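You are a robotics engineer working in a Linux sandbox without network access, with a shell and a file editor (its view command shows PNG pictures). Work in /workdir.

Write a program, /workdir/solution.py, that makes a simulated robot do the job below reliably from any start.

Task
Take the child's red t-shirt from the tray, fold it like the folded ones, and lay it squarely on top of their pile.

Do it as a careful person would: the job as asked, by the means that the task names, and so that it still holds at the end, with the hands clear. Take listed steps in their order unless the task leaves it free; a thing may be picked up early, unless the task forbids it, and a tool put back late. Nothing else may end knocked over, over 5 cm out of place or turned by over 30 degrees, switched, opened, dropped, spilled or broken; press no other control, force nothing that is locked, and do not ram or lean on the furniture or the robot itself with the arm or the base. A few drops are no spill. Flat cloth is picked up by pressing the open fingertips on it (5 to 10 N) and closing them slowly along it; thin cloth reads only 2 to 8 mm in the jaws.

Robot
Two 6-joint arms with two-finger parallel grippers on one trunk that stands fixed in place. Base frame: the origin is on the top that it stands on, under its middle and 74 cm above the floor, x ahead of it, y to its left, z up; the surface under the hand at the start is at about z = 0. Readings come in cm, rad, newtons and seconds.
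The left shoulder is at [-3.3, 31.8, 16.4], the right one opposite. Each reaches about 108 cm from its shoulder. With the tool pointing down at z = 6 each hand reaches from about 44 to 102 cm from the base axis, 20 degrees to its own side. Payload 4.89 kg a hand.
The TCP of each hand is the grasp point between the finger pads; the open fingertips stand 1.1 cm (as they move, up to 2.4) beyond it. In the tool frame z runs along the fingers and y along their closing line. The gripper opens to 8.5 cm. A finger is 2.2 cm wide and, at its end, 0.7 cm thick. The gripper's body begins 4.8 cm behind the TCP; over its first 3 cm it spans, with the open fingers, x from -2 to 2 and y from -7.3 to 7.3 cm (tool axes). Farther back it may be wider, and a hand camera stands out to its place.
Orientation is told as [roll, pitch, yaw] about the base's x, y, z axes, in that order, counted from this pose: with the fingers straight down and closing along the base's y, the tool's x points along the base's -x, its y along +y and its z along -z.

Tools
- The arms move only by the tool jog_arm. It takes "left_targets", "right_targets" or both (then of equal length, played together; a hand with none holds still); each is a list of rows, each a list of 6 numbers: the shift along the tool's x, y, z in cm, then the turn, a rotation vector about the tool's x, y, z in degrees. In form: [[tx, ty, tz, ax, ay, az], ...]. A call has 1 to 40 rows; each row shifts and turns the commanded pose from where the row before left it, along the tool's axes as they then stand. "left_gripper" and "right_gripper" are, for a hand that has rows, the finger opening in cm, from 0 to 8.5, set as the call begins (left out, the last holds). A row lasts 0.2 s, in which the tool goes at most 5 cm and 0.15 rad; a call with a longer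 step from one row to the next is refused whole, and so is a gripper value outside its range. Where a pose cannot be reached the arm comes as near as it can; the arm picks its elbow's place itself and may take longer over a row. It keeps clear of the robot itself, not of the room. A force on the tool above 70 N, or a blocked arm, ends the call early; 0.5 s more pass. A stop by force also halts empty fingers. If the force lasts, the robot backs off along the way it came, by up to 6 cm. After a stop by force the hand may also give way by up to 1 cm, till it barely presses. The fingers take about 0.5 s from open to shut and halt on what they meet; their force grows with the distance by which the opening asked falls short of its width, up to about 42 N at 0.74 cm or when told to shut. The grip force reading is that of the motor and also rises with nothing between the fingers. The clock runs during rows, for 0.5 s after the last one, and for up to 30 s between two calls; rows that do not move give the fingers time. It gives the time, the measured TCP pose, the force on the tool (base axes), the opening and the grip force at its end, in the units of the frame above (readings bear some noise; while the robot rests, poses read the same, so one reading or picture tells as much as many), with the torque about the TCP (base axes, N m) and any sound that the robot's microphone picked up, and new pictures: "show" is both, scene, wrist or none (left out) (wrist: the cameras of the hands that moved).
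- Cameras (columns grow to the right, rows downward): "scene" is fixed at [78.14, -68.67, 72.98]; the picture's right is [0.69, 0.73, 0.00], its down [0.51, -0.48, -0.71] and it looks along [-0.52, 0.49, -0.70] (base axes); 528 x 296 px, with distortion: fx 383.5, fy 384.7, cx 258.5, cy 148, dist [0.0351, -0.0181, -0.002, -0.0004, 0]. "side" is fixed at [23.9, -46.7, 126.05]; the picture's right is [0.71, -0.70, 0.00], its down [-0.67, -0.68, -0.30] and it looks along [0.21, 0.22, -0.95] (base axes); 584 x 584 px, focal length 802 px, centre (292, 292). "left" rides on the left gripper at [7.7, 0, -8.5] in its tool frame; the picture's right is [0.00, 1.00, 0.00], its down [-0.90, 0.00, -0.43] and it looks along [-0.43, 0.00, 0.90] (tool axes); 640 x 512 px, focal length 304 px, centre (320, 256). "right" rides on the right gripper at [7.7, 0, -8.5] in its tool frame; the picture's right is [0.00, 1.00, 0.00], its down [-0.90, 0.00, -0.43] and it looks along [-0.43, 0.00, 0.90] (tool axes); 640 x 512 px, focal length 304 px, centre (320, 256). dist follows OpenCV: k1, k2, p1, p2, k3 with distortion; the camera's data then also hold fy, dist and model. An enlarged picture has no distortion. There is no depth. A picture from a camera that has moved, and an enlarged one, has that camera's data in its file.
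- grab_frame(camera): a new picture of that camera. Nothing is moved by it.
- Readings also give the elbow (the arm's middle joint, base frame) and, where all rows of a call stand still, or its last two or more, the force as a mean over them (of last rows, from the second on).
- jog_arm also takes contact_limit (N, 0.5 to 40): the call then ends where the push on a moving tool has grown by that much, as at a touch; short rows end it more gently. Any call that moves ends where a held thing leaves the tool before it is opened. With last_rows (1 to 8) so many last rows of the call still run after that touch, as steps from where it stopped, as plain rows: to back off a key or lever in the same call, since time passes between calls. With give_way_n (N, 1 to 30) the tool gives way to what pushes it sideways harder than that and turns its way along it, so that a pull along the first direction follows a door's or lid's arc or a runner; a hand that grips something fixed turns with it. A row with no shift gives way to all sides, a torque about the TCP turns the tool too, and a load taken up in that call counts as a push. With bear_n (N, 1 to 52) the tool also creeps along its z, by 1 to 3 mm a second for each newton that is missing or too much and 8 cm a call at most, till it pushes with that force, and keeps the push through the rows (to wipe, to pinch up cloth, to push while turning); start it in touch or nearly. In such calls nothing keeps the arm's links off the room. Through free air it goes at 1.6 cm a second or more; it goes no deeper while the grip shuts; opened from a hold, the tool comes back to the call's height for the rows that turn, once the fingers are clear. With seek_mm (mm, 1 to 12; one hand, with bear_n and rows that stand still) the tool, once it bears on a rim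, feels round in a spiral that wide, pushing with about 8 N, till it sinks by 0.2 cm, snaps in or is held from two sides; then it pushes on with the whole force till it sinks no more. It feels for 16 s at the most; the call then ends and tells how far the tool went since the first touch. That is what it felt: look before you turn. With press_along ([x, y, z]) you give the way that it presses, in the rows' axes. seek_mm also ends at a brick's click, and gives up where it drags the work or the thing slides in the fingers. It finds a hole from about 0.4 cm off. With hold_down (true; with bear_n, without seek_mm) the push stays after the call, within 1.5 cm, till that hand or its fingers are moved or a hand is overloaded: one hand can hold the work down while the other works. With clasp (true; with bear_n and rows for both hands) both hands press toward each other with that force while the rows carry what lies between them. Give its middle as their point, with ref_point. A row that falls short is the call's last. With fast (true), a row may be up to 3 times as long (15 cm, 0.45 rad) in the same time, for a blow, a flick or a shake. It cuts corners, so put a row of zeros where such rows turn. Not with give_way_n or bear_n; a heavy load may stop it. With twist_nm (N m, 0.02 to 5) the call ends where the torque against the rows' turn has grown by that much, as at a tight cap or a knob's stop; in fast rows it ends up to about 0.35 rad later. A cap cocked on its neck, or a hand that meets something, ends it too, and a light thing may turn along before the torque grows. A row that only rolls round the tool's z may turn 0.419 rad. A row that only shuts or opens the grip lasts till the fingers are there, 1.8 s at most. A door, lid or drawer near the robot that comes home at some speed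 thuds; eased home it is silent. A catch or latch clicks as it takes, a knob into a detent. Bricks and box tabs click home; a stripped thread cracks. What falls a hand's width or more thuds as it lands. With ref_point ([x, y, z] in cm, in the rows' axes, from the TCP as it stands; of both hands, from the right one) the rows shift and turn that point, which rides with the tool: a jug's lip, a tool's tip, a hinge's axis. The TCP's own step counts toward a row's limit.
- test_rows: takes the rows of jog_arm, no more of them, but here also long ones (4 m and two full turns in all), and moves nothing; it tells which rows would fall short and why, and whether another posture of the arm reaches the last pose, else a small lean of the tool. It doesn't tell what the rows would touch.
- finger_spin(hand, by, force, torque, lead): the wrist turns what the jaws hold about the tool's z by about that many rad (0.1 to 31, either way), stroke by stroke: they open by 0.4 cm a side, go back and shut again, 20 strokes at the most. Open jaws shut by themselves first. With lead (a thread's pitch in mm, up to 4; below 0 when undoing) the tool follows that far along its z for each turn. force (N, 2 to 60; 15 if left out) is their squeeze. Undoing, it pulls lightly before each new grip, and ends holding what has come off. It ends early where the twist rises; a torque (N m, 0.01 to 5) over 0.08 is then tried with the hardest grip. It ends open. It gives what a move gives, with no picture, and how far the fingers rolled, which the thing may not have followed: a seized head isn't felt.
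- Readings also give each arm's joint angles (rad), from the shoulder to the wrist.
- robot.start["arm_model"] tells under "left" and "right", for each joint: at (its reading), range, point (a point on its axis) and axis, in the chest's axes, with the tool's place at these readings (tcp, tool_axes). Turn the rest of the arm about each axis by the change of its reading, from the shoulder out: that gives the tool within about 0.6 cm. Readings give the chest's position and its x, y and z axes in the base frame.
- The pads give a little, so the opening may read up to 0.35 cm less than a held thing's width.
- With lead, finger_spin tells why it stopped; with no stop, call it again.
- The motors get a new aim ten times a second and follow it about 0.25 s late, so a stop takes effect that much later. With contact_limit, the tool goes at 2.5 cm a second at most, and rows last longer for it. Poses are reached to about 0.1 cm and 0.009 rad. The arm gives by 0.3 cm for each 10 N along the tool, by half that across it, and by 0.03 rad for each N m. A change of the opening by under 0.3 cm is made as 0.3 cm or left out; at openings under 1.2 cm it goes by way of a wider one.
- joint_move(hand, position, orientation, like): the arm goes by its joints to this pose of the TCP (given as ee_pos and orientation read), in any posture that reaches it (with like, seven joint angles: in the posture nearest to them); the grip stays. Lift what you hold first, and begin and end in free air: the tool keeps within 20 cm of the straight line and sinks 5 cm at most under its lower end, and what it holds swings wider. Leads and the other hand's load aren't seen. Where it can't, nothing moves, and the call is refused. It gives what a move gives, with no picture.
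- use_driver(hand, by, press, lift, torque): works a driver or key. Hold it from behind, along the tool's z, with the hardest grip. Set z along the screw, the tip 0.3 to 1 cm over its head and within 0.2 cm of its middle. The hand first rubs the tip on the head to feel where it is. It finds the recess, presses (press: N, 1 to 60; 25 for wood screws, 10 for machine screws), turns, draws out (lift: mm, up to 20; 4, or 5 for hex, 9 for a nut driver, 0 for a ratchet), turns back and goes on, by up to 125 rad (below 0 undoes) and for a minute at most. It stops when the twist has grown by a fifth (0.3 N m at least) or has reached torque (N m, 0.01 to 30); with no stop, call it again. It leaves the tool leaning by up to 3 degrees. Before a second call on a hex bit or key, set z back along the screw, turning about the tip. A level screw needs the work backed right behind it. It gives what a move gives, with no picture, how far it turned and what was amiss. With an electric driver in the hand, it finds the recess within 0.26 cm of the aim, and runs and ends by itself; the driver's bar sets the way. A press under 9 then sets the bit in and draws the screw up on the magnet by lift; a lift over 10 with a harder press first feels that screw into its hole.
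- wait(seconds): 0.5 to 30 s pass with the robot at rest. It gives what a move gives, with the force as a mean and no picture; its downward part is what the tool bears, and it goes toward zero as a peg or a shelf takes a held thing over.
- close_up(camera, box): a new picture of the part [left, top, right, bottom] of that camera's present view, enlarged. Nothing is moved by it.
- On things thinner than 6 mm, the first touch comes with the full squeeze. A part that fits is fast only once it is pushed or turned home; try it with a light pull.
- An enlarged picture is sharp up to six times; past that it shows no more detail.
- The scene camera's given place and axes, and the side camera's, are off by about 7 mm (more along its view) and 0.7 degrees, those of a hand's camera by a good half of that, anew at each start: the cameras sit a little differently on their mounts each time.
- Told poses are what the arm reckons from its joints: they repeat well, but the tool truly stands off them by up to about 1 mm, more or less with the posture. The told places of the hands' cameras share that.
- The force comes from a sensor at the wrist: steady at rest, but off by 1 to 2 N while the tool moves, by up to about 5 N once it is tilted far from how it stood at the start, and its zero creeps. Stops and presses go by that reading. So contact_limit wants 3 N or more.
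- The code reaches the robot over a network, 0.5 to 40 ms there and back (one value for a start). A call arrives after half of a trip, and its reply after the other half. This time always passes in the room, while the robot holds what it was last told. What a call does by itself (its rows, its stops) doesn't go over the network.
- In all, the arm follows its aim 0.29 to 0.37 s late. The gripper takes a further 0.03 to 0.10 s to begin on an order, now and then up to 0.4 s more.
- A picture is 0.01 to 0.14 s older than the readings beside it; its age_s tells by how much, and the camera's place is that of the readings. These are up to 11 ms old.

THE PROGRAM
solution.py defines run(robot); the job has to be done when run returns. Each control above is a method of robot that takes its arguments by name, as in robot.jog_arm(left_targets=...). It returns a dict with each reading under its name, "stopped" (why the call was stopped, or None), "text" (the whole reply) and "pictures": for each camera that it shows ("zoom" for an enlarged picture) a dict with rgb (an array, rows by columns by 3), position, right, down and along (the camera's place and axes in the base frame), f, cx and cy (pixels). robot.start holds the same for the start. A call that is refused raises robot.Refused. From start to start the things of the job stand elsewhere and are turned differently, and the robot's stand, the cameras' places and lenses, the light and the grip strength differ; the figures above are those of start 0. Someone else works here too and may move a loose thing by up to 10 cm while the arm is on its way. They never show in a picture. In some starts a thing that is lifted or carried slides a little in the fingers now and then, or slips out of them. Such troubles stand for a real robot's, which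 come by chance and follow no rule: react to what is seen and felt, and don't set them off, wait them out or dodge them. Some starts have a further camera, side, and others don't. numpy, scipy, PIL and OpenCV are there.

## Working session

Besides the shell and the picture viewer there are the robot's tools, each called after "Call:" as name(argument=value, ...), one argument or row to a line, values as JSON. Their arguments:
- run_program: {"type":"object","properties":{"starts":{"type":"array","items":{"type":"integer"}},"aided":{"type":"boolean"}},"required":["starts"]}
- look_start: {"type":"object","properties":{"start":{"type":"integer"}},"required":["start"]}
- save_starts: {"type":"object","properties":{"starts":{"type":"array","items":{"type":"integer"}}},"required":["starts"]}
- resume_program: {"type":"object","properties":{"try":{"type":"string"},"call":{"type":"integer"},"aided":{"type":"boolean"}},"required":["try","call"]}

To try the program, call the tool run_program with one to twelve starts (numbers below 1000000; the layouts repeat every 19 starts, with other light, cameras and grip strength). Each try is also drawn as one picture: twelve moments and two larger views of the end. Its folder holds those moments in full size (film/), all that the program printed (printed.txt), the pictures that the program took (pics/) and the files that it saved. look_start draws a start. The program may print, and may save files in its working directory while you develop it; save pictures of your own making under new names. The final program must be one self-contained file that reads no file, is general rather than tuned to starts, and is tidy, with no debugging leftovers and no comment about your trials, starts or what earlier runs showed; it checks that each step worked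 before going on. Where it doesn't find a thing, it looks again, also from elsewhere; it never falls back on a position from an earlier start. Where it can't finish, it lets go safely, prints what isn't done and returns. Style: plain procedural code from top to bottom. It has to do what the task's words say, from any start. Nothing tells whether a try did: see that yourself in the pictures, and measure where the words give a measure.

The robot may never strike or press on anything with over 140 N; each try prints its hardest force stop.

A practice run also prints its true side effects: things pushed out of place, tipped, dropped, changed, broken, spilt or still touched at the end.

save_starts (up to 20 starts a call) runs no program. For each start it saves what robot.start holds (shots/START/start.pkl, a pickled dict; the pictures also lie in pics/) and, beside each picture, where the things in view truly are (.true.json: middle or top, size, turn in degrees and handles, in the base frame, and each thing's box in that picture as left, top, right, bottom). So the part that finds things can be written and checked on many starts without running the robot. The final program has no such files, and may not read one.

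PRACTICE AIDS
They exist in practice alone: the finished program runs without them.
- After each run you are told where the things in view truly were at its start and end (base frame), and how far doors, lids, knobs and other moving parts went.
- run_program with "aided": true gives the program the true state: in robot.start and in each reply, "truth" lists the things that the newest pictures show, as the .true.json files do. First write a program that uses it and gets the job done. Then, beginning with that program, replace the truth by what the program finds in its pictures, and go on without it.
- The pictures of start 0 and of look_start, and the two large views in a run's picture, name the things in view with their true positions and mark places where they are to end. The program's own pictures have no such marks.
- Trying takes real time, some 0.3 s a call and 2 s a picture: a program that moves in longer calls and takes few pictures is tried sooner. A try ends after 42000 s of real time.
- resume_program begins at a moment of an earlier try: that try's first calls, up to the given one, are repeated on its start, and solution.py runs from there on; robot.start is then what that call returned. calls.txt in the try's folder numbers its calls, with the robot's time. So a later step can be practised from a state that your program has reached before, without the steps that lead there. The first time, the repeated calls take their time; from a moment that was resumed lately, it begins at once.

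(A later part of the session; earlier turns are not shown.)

```bash
cd /workdir/dev; cat p2_look.py p3_find.py p35_shirt.py
```

```text
# ---------------------------------------------------------------- looking

def camera_pose(tcp, axes):
    return tcp + axes @ CAMERA_PLACE, CAMERA_AXES @ np.swapaxes(axes, -1, -2)


def to_pixels(eye, axes, points, focal=FOCAL, middle=PICTURE_MIDDLE):
    local = (points - eye[..., None, :]) @ np.swapaxes(axes, -1, -2)
    return focal * local[..., :2] / np.maximum(local[..., 2:], 1e-3) + middle


def in_sight(hand, q, other_q, points):
    """Which of the points the hand's camera sees, past its fingers, the arms and the mast."""
    eye, axes = camera_pose(*tool_pose(hand, q))
    column, row = np.moveaxis(to_pixels(eye, axes, points), -1, 0)
    aside = np.abs(column - PICTURE_MIDDLE[0])
    seen = (aside < 315) & (row > 4) & ((row < 296) | (aside < 80) & (row < 440))
    rays = (*np.broadcast_arrays(eye[..., None, None, :], points[:, None, :]), np.zeros(1))
    for starts, ends, radii in (pick(links(hand, q), slice(0, 6)), links(OTHER[hand], other_q), MAST):
        seen &= gap(rays, (starts[..., None, :, :], ends[..., None, :, :], radii)) > 0
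    return seen


def shown(view, places, z=0.0):
    return in_sight(view["hand"], view["q"], view["other_q"], raised(places, z))


def sample(view, layer, places, z=0.0):
    """The values of one of the view's layers at these places."""
    pixels = to_pixels(view["eye"], view["axes"], raised(places, z), *view["lens"])
    return ndimage.map_coordinates(view[layer], np.moveaxis(pixels[..., ::-1], -1, 0), order=1, mode="nearest")


def take_picture(hand, close_up_of=None):
    """A picture with its camera's place. Its layers for red and for yellow are near 0 on wood or white."""
    if close_up_of is None:
        picture = world["robot"].grab_frame(camera=hand)["pictures"][hand]
    else:
        middle = to_pixels(*camera_pose(*pose(hand)), close_up_of[None])[0].clip(80, 2 * PICTURE_MIDDLE - 81)
        box = np.r_[middle - 80, middle + 80].astype(int).tolist()
        picture = world["robot"].close_up(camera=hand, box=box)["pictures"]["zoom"]
    axes = np.array([picture["right"], picture["down"], picture["along"]], float)
    red, green, blue = np.moveaxis(cv2.GaussianBlur(picture["rgb"].astype("f4"), (0, 0), 0.8) + 4, -1, 0)
    hue, light = np.log(red * blue / green ** 2), np.log(red * green * blue) / 3
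    return {"red": hue, "yellow": -hue * np.exp(light) / 160, "warmth": np.log(red / blue), "brown": red - blue,
            "light": light, "eye": picture["position"] + world["offsets"][hand] @ axes, "axes": axes,
            "lens": (picture["f"], np.array([picture["cx"], picture["cy"]])),
            "hand": hand, "q": joints(hand), "other_q": joints(OTHER[hand])}


def calibrate(hand):
    """Note how far the hand's camera sits off its told place, from two pictures that are half a turn apart."""
    eye = np.array([32.0, -8.0 * MIRROR[hand], 52.0])
    axes = leaning(np.arange(16) * np.pi / 8, np.arcsin(-CAMERA_AXES[2, 0]), 0, 0)
    q = joints_for(hand, eye - axes @ CAMERA_PLACE, axes).reshape(2, 8, 6)
    cost = np.nan_to_num(crowding(clearance(hand, q, PARKED)) + np.abs(q[..., 5]), nan=999).sum(0)
    views = []
    for goal in q[:, cost.argmin()]:
        travel({hand: goal, OTHER[hand]: PARKED})
        views.append(take_picture(hand))
    lights = [sample(view, "light", square(eye[:2], 16, 0.2)) for view in views]
    details = [ndimage.gaussian_filter(light, 1) - ndimage.gaussian_filter(light, 6) for light in lights]
    fits = cv2.matchTemplate(details[1], details[0][20:-20, 20:-20], cv2.TM_CCOEFF_NORMED)
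    shift = 0.2 * (np.array(np.unravel_index(fits.argmax(), fits.shape)) - 20)
    print("   calibrate", hand, (shift / 2).round(2), fits.max().round(2))  # DEV
    if fits.max() > 0.25:
        world["offsets"][hand] = views[0]["axes"] @ raised(shift / 2, 0)


def look(places, avoid=(), heights=(46, 54, 62)):
    """Take a picture of these places from as straight above as can be, and not from the places to avoid."""
    middle = (places.min(0) + places.max(0)) / 2
    offsets = [radius * direction(angle) for radius in (9, 18, 30, 45) for angle in np.arange(8) * np.pi / 4]
    eyes = np.array([raised(middle + offset, z) for offset in [0] + offsets for z in heights])
    aims = unit(raised(middle, 0) - eyes)
    slants = Rotation.from_rotvec(np.cross(-UP, aims) / np.sinc(np.arccos(-aims[:, 2:]) / np.pi)).as_matrix()
    rolls = leaning(np.arange(16) * np.pi / 8, 0.2, 0, 0)
    axes = (slants[:, None] @ rolls).reshape(-1, 3, 3)
    eyes = eyes.repeat(len(rolls), 0)
    slant_cost = 14 * (length(eyes[:, :2] - middle) / eyes[:, 2]) ** 2 + 0.03 * eyes[:, 2]
    slant_cost += sum(20 * (length(eyes - eye) < 14) for eye in avoid)
    choices = []
    for hand in HANDS:
        q = joints_for(hand, eyes - axes @ CAMERA_PLACE, axes)
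        for other_q in (joints(OTHER[hand]), PARKED):
            cost = slant_cost + crowding(clearance(hand, q, other_q)) + 0.8 * np.abs(q - joints(hand)).max(1)
            cost += 0.8 * np.abs(other_q - joints(OTHER[hand])).max()
            fit = np.flatnonzero(cost < 100)
            cost = cost[fit] + 60 * (~in_sight(hand, q[fit], other_q, raised(places, 0))).mean(1)
            choices += [(cost[k], hand, q[fit[k]], other_q) for k in np.argsort(cost)[:1]]
    if not choices:
        raise Setback("no camera can be brought to look")
    _, hand, q, other_q = min(choices, key=lambda choice: choice[0])
    travel({hand: q, OTHER[hand]: other_q})
    return take_picture(hand)


def disc(middle, radius):
    """Some places that stand for a round patch."""
    return middle + np.concatenate([share * radius * direction(np.arange(count) * 2 * np.pi / count)
                                    for share, count in ((0, 1), (0.55, 7), (1, 16))])


# ---------------------------------------------------------------- finding the table, the tray and the pile

def frame(middle, along, size=(0.0, 0.0)):
    """A level frame or box. Its first coordinate runs along, its second one to the left of that."""
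    along = unit(np.asarray(along, float))
    return {"middle": np.asarray(middle, float), "along": along, "axes": np.array([along, leftward(along)]),
            "size": np.asarray(size, float)}


def to_frame(box, places):
    return (places - box["middle"]) @ box["axes"].T


def from_frame(box, local):
    return box["middle"] + np.asarray(local, float) @ box["axes"]


def depth_in(box, places):
    """How far the places are inside the box; below 0 outside it."""
    return (box["size"] / 2 - np.abs(to_frame(box, places))).min(-1)


def angle_between(first, second):
    return wrap(heading(second["along"]) - heading(first["along"]))


def turned(box, toward):
    """The same box, with the one of its four directions that points most nearly this way as its first."""
    quarters = int(np.rint(wrap(heading(toward) - heading(box["along"])) / (np.pi / 2)))
    return frame(box["middle"], direction(heading(box["along"]) + quarters * np.pi / 2), np.roll(box["size"], quarters))


def square(middle, half, cell):
    """A square grid of places."""
    marks = np.arange(-half, half + cell / 2, cell)
    return middle + np.stack(np.meshgrid(marks, marks, indexing="ij"), -1)


def fit_box(places, scores, seed, cell):
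    """The rectangle round the seed in which the scores of the places have the greatest sum."""
    jitter = np.random.default_rng(0).uniform(-0.5, 0.5, (scores.size, 2))
    cells, scores = (places.reshape(-1, 2) - seed) / cell + jitter, scores.ravel()
    zero = int(length(cells).max()) + 2
    best = -np.inf, None
    for angle in np.radians(np.arange(90)):
        box = frame(seed, direction(angle))
        bins = (cells @ box["axes"].T + zero).astype(int)
        bounds = np.full((2, 2), zero) + [-(zero // 8), zero // 8]
        for axis in (0, 1, 0, 1):
            between = (bins[:, 1 - axis] > bounds[1 - axis, 0]) & (bins[:, 1 - axis] <= bounds[1 - axis, 1])
            total = np.cumsum(np.bincount(bins[between, axis], scores[between], 2 * zero))
            bounds[axis] = total[:zero].argmin(), zero + total[zero:].argmax()
        gain = total[bounds[1, 1]] - total[bounds[1, 0]]
        if gain > best[0]:
            edges = (bounds + 1 - zero) * cell
            best = gain, frame(from_frame(box, edges.mean(1)), box["along"], edges[:, 1] - edges[:, 0])
    return best[1]


def find_table(views):
    """The table's top: the rectangle that is as brown as the wood on which the robot stands."""
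    places = square(0, 110, 1.0).reshape(-1, 2)
    stand = (np.abs(places[:, 0] - 6) < 16) & (np.abs(places[:, 1]) < 34)
    brown = np.full(len(places), -np.inf)
    for view in views:
        seen = shown(view, places) & (length(places - view["eye"][:2]) < 85)
        if (seen & stand).sum() > 100:
            values = sample(view, "brown", places)
            brown[seen] = np.maximum(brown, values / np.median(values[seen & stand]))[seen]
    known = np.isfinite(brown)
    if not known.any():
        raise Setback("the table is not to be seen")
    divide = (1 + np.percentile(brown[known], 20)) / 2
    return fit_box(places, np.where(known, np.clip(5 * (brown - divide), -1, 1), -0.02), np.zeros(2), 1.0)


def find_patch(views, colour, z):
    """The middle of the largest red or yellow patch on the table; else None."""
    places = square(0, 110, 1.0)
    on_table = depth_in(world["table"], places) > 0
    best = 60, None
    for view in views:
        mask = on_table & (sample(view, colour, places, z) > 0.25)
        mask[mask] = shown(view, places[mask], z)
        labels, count = ndimage.label(ndimage.binary_opening(mask, iterations=2))
        for label in range(1, count + 1):
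            if (labels == label).sum() > best[0]:
                best = (labels == label).sum(), places[labels == label].mean(0)
    return best[1]


def find_tray(view, seed):
    """The tray's rim: the box round the seed that is paler than the wood next to it; else None."""
    places = square(seed, 30, 0.5)
    known = depth_in(world["table"], places) > 0
    known[known] = shown(view, places[known], TRAY_RIM)
    tan = sample(view, "warmth", places, TRAY_RIM) - 0.2 * sample(view, "light", places, TRAY_RIM)
    red, away = sample(view, "red", places, TRAY_RIM) > 0.15, length(places - seed)
    inner, outer = tan[known & ~red & (away < 12)], tan[known & ~red & (away > 22)]
    if min(len(inner), len(outer)) < 100 or np.median(outer) - np.median(inner) < 0.08:
        return None
    tan = np.where(red & (away < 15), np.median(inner), np.where(known, tan, np.median(outer)))
    return fit_box(places, ndimage.gaussian_filter(tan, 7) - tan - 0.01, seed, 0.5)


def find_board(view, guess):
    """The board under the pile: the outline about the guess that is most plainly paler inside than out, and how plainly."""
    marks = np.linspace(-0.44, 0.44, 9)
    rim = np.concatenate([(0.5 + 1j * marks) * 1j ** quarter for quarter in range(4)])
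    rim, outs = rim.real * BOARD[0] + 1j * rim.imag * BOARD[1], 1j ** np.arange(4).repeat(len(marks))
    view = dict(view, tan=view["warmth"] - 0.2 * view["light"])
    middle, angle = guess["middle"], heading(guess["along"])
    for step, count in ((1.0, 11), (0.4, 4), (0.15, 4)):
        middles, angles = square(middle, step * count, step).reshape(-1, 2), angle + 0.06 * step * np.arange(-count, count + 1)
        edges = np.exp(1j * angles)[:, None, None] * (rim + np.outer((1, -1), outs) * (0.25 + 0.6 * step))
        tan = sample(view, "tan", middles[:, None, None, None] + np.stack([edges.real, edges.imag], -1), BOARD_HEIGHT)
        fits = np.clip((tan[:, :, 0] - tan[:, :, 1]) / 0.2, -0.3, 1).mean(-1)
        place, turn = np.unravel_index(fits.argmax(), fits.shape)
        middle, angle = middles[place], angles[turn]
    print("   board", middle.round(1), np.degrees(angle).round(1), fits.max().round(2))  # DEV
    return fits.max(), frame(middle, direction(angle), BOARD)


def seams(view, places, z):
    """How strongly fine dark lines show at the places of a grid with cells of 0.2 cm."""
    light = sample(view, "light", places, z)
    return ndimage.gaussian_filter(ndimage.grey_closing(light, size=7) - light, 1)


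def find_pile(view):
    """The top shirt of the pile, pointing from its collar to its folded end; None if it is not in sight."""
    z = PILE_HEIGHT - 0.4
    seed = find_patch([view], "yellow", z)
    if seed is None:
        return None
    places = square(seed, 20, 0.25)
    hue = sample(view, "red", places, z)
    divide = (np.median(hue[length(places - seed) < 6]) + np.median(hue[length(places - seed) > 17])) / 2
    box = fit_box(places, np.clip(12 * (divide - hue), -1, 1), seed, 0.25)
    if not shown(view, from_frame(box, square(0, 0.5, 0.25).reshape(-1, 2) * box["size"]), z).all():
        return None
    ends = [turned(box, direction(heading(box["along"]) + quarter * np.pi / 2)) for quarter in range(4)]
    box = max(ends, key=lambda end: seams(view, from_frame(
        end, square([4.6 - end["size"][0] / 2, 0], 3.2, 0.2)), z).mean())
    collar, rounding = 0.9, 0.9
    return frame(from_frame(box, (-collar / 2, 0)), box["along"], box["size"] + (collar + rounding, rounding))


# ---------------------------------------------------------------- finding the shirt

def find_shirt(view, z):
    """The shirt's cells, its outline and which of the outline is in sight; None if it is not there."""
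    seed = find_patch([view], "red", z)
    if seed is None:
        return None
    places = square(seed, 48, 0.25)
    red, light = sample(view, "red", places, z) > RED, sample(view, "light", places, z)
    depth = depth_in(world["table"], places)
    red &= (depth > 0) | (depth > -5) & (light > np.median(light[red & (depth > 0)]) - 0.5)
    labels, _ = ndimage.label(ndimage.binary_opening(red, iterations=2))
    mask = ndimage.binary_fill_holes(labels == 1 + np.bincount(labels.ravel(), minlength=2)[1:].argmax())
    if not mask.any():
        return None
    cells, outline = places[mask], places[mask & ~ndimage.binary_erosion(mask)]
    clear = shown(view, outline + unit(outline - cells.mean(0)), z)
    return {"cells": cells, "outline": outline, "clear": clear, "places": places, "mask": mask, "z": z,
            "area": mask.sum() * 0.25 ** 2, "hand": view["hand"]}


def shirt_box(shirt):
    """The rectangle that the shirt fills best."""
    return fit_box(shirt["places"][::2, ::2], 2.0 * shirt["mask"][::2, ::2] - 1, shirt["cells"].mean(0), 0.5)


def extreme(places, toward):
    return places[(places @ toward).argmax()]


def tip_of(shirt, toward, radius=2.5):
    """The middle of the cloth that lies farthest out in a direction."""
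    reach = shirt["cells"] @ toward
    end = extreme(shirt["cells"], toward)
    return shirt["cells"][(reach > reach.max() - radius) & (length(shirt["cells"] - end) < 3 * radius)].mean(0)


def far_ends(shirt, across=None):
    """The shirt's two ends in about this direction, or else in that of its greatest length."""
    if across is None:
        directions = direction(np.radians(np.arange(180)))
        across = directions[np.ptp(shirt["outline"] @ directions.T, axis=0).argmax()]
    for _ in range(3):
        ends = np.array([tip_of(shirt, across), tip_of(shirt, -across)])
        across = unit(ends[0] - ends[1])
    return ends


def hem_corners(shirt, down):
    """Places just inside the two corners that lie in this direction, the left one first."""
    return np.array([extreme(shirt["outline"], down + 0.6 * out) - 1.8 * down - 1.2 * out
                     for out in (leftward(down), -leftward(down))])


def find_body(shirt):
    """The frame of a shirt that is spread out, from its collar toward its hem; None if it is not spread out."""
    box = shirt_box(shirt)
    box = turned(box, box["axes"][box["size"].argmax()])
    if np.abs(box["size"] - BODY + (2.5, 0)).max() > 6:
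        return None
    v, u = to_frame(box, shirt["cells"]).T
    box = turned(box, -box["along"] * np.sign(v[np.abs(u) > box["size"][1] / 2].sum() or 1))
    v = to_frame(box, shirt["outline"])[:, 0]
    return frame(from_frame(box, (v.min(), 0)), box["along"], (np.ptp(v), box["size"][1]))


def lies_flat(shirt, body, slack):
    """Whether the body has its full size and its corners, and both sleeves show, give or take the slack."""
    v, u = to_frame(body, shirt["outline"]).T
    out = np.abs(u) - body["size"][1] / 2
    sleeves = [out[(side * u > 0) & (v < 20)].max(initial=0) for side in (1, -1)]
    corners = [(out + v - body["size"][0])[side * u > 0].max() for side in (1, -1)]
    print("   flat?", body["size"].round(1), np.round(sleeves, 1), np.round(corners, 1), np.abs(out[(v > 22) & (v < body["size"][0] - 5)]).max().round(1), shirt["area"])  # DEV
    return (np.all(np.abs(body["size"] - BODY) < 2.5 + slack) and min(sleeves) > 2 - slack and min(corners) > -3.8 - 2 * slack
            and np.abs(out[(v > 22) & (v < body["size"][0] - 5)]).max() < 2 + slack)


def shows_front(shirt, body):
    """Whether the deep neckline of the shirt's front is to be seen below the collar."""
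    view = take_picture(shirt["hand"], raised(from_frame(body, (7, 0)), 0.5))
    grid = square(np.array([7.0, 0.0]), 7, 0.2)
    lines = seams(view, from_frame(body, grid + 0.1 * grid[..., 1:] ** 2 * (-1, 0)), 0.5)[:, 20:-20].mean(1)
    v = grid[:, 0, 0]
    print("   neck", (1000 * lines[::2]).astype(int).tolist())  # DEV
    return lines[(v > 6) & (v < 9)].max() > 1.6 * lines[v > 9.5].max()


def track(body, known, outline):
    """The frame, moved so that the known places in it lie on the outline again."""
    tree = cKDTree(outline)
    for _ in range(40):
        placed = from_frame(body, known)
        distances, nearest = tree.query(placed)
        good = distances <= np.percentile(distances, 85)
        old, new = placed[good], outline[nearest[good]]
        turn = np.angle(np.vdot((old - old.mean(0)) @ (1, 1j), (new - new.mean(0)) @ (1, 1j)))
        middle = from_frame(frame(new.mean(0), direction(turn)), body["middle"] - old.mean(0))
        body = frame(middle, direction(heading(body["along"]) + turn), body["size"])
    return body
```

```bash
cd /workdir/dev; cat x_log.py fin.py build.sh; cat ../runs/035_start569/log.txt; cat ../runs/035_start569/printed.txt | tail -20; tail -12 ../runs/035_start569/calls.txt
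```

```text
def widths(F, shirt):
    q = to_frame(F, shirt["outline"]); lo, hi = q[:, 0].min(), q[:, 0].max(); o = []
    for v in lo + (hi - lo) * np.array([.1, .25, .4, .55, .7, .85, .95]):
        k = abs(q[:, 0] - v) < .4
        if k.any(): o.append('%.1f/%.1f' % (q[k, 1].min(), q[k, 1].max()))
    return ' '.join(o) + ' v %.1f %.1f' % (lo, hi)


def dev_start(robot):
    import builtins, time, pickle
    log = open('log.txt', 'w', buffering=1); t0 = time.time()
    def say(*a):
        builtins.print('%5.1f %4d' % (world.get("reading", {}).get("time_s", 0), time.time() - t0), *a, file=log)
        if not str(a[0]).startswith((' ', 'pass', 'fold', 'carry')): builtins.print(*a)
    G = globals(); G['print'] = say
    real_take, real_jog, views = take_picture, jog, []
    def take(*a):
        v = real_take(*a); views.append({k: v[k] for k in ('eye', 'axes', 'lens', 'hand', 'q', 'other_q')})
        pickle.dump(dict(views=views, **{k: world.get(k) for k in ('table', 'tray', 'pile')}), open('state.pkl', 'wb'))
        return v
    def jog2(rows, grip=None, **o):
        s = real_jog(rows, grip, **o)
        if s and 'contact_limit' not in o: say('   STOP', s)
        return s
    G['take_picture'], G['jog'] = take, jog2
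#!/usr/bin/env python3
# fin.py cols px_per_cm run[:index]... : orthophoto of the last picture on the pile's plane, with the pile's outline
import sys; sys.path.insert(0,'/workdir/dev')
from data import *; from shirts import load
cols,sc=int(sys.argv[1]),float(sys.argv[2]); ims=[]
for r in sys.argv[3:]:
    r,_,k=r.partition(':'); r=glob.glob('/workdir/runs/'+r.replace('_','_start',1))[0]; st=pickle.load(open(r+'/state.pkl','rb')); P=st['pile']
    f=[f for f in sorted(glob.glob(r+'/pics/*.png'),key=lambda f:int(f.split('/')[-1].split('_')[0])) if 'zoom' not in f][int(k or -1)]
    im=ortho(load(f),patch(P['middle'],S.heading(-P['along']),17,sc),6.5)
    a=((17-P['size'][::-1]/2)*sc).astype(int); cv2.rectangle(im,tuple(a.tolist()),tuple((int(34*sc)-a).tolist()),(255,0,0),1)
    ims.append(label(im,r.split('start')[-1]+' '+f.split('/')[-1][:-4]))
sheet(ims,cols)
#!/bin/bash
# build.sh [extra files...]: concatenates the parts (+ extras) into solution.py
cd /workdir; cat dev/p1_*.py dev/p2_*.py dev/p3_*.py dev/p35_*.py dev/p4_*.py dev/p5_*.py "$@" > solution.py; python -m py_compile solution.py && wc -l solution.py
 13.3   17    calibrate left [-0.4  0.1] 0.95
 31.5   34    calibrate right [-0.2 -0.5] 0.91
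 44.0   48    pile (array([16.3, 20.6]), array([22.3 , 18.65]), np.float64(43.0))
 46.8  172       folding [ 1.1  3.6  3.8 36.1  9.9 82.5]
 46.8  200       folding [  1.1   1.9   4.5  48.1  21.  104.7]
 46.8  223       folding [ 1.1  1.1  4.5 47.   inf 88.4]
 46.8  230    option 23.6 sleeves 1 [ 18. -34.] -110 dp inf
 46.8  236    option 26.4 sleeves 1 [ 22. -30.] -100 dp inf
 46.8  240    option 31.7 sleeves -1 [ 18. -42.] -155 dp 46.3
 46.8  244    option 147.9 hem 1 [ 36. -42.] -60 dp 22.8
 46.8  248    option 32.7 sleeves -1 [ 18. -46.] -165 dp 57.2
 46.8  252    option 148.0 hem 1 [ 36. -42.] -60 dp 22.8
 46.8  256    option 33.1 sleeves 1 [ 16. -30.] -120 dp inf
 46.8  259    option 35.4 sleeves -1 [ 16. -36.] -160 dp 45.0
 46.8  263    option 147.8 hem 1 [ 36. -42.] -60 dp 22.8
 46.8  267    option 35.5 sleeves -1 [ 14. -34.] -150 dp 47.1
 46.8  272    option 147.7 hem 1 [ 36. -42.] -60 dp 23.2
 46.8  276    option 37.7 sleeves -1 [ 22. -48.] -155 dp inf
 46.8  280    option 38.4 sleeves -1 [ 20. -44.] -145 dp inf
 46.8  284    option 41.3 sleeves -1 [ 10. -30.] -140 dp 59.2
 46.8  288    option 40.8 sleeves -1 [16.  0.] 135 dp 38.4
 46.8  291    option 149.7 hem 1 [ 36. -42.] -60 dp 29.2
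 46.8  296    option 43.3 sleeves -1 [ 12. -28.] -155 dp inf
 46.8  300    option 43.4 sleeves -1 [ 16. -38.] -140 dp 53.2
 46.8  304    option 43.6 sleeves -1 [ 16. -44.] -175 dp 46.6
 46.8  308    option 43.6 sleeves -1 [ 18. -34.] -110 dp inf
 46.8  312    option 44.9 sleeves -1 [ 14. -32.] -170 dp 45.1
 46.8  317    option 46.4 sleeves -1 [ 16. -30.] -120 dp inf
 46.8  322    option 50.5 sleeves -1 [ 12. -34.] -130 dp inf
 46.8  326    option 50.3 sleeves 1 [ 24. -28.] -110 dp inf
 46.8  331    option 50.5 sleeves 1 [ 12. -34.] -125 dp inf
 46.8  335    option 51.3 sleeves -1 [ 18. -40.] 165 dp 43.3
 46.8  338    option 51.4 sleeves -1 [14. -4.] 145 dp 41.5
 46.8  342    option 53.3 sleeves -1 [ 20. -40.] 150 dp 47.1
 46.8  342    planned 214.1
 46.8  342 pass sleeves 1 [[50.4, -16.0], [68.1, -24.6]] sleeves -1 [ 18. -42.] -155
 87.0  373    hover left 105 [0.2 0.2 1.4]
 99.5  534    pinch [('left', 0.41, [68.1, -24.6, 3.0], 0), ('right', 0.43, [49.8, -15.7, 3.0], 15)]
 99.5  534    apart 19.7 0.4
103.7  623    apart 23.2 0.2
105.2  645    apart 26.7 0.4
106.3  663    apart 30.2 0.4
107.3  680    apart 33.7 0.3
108.3  694    apart 37.2 0.8
109.5  715    apart 40.7 0.9
121.3  846 The shirt is not folded on the pile: the left hand did not get where it was to go (out of reach).
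The shirt is not folded on the pile: the left hand did not get where it was to go (out of reach).
28 103.7 s jog_arm
29 105.2 s jog_arm
30 106.3 s jog_arm
31 107.3 s jog_arm
32 108.3 s jog_arm
33 109.5 s jog_arm
34 114.8 s jog_arm
35 115.8 s jog_arm
36 117.2 s jog_arm
37 119.2 s jog_arm
38 120.5 s jog_arm
39 121.3 s jog_arm
```

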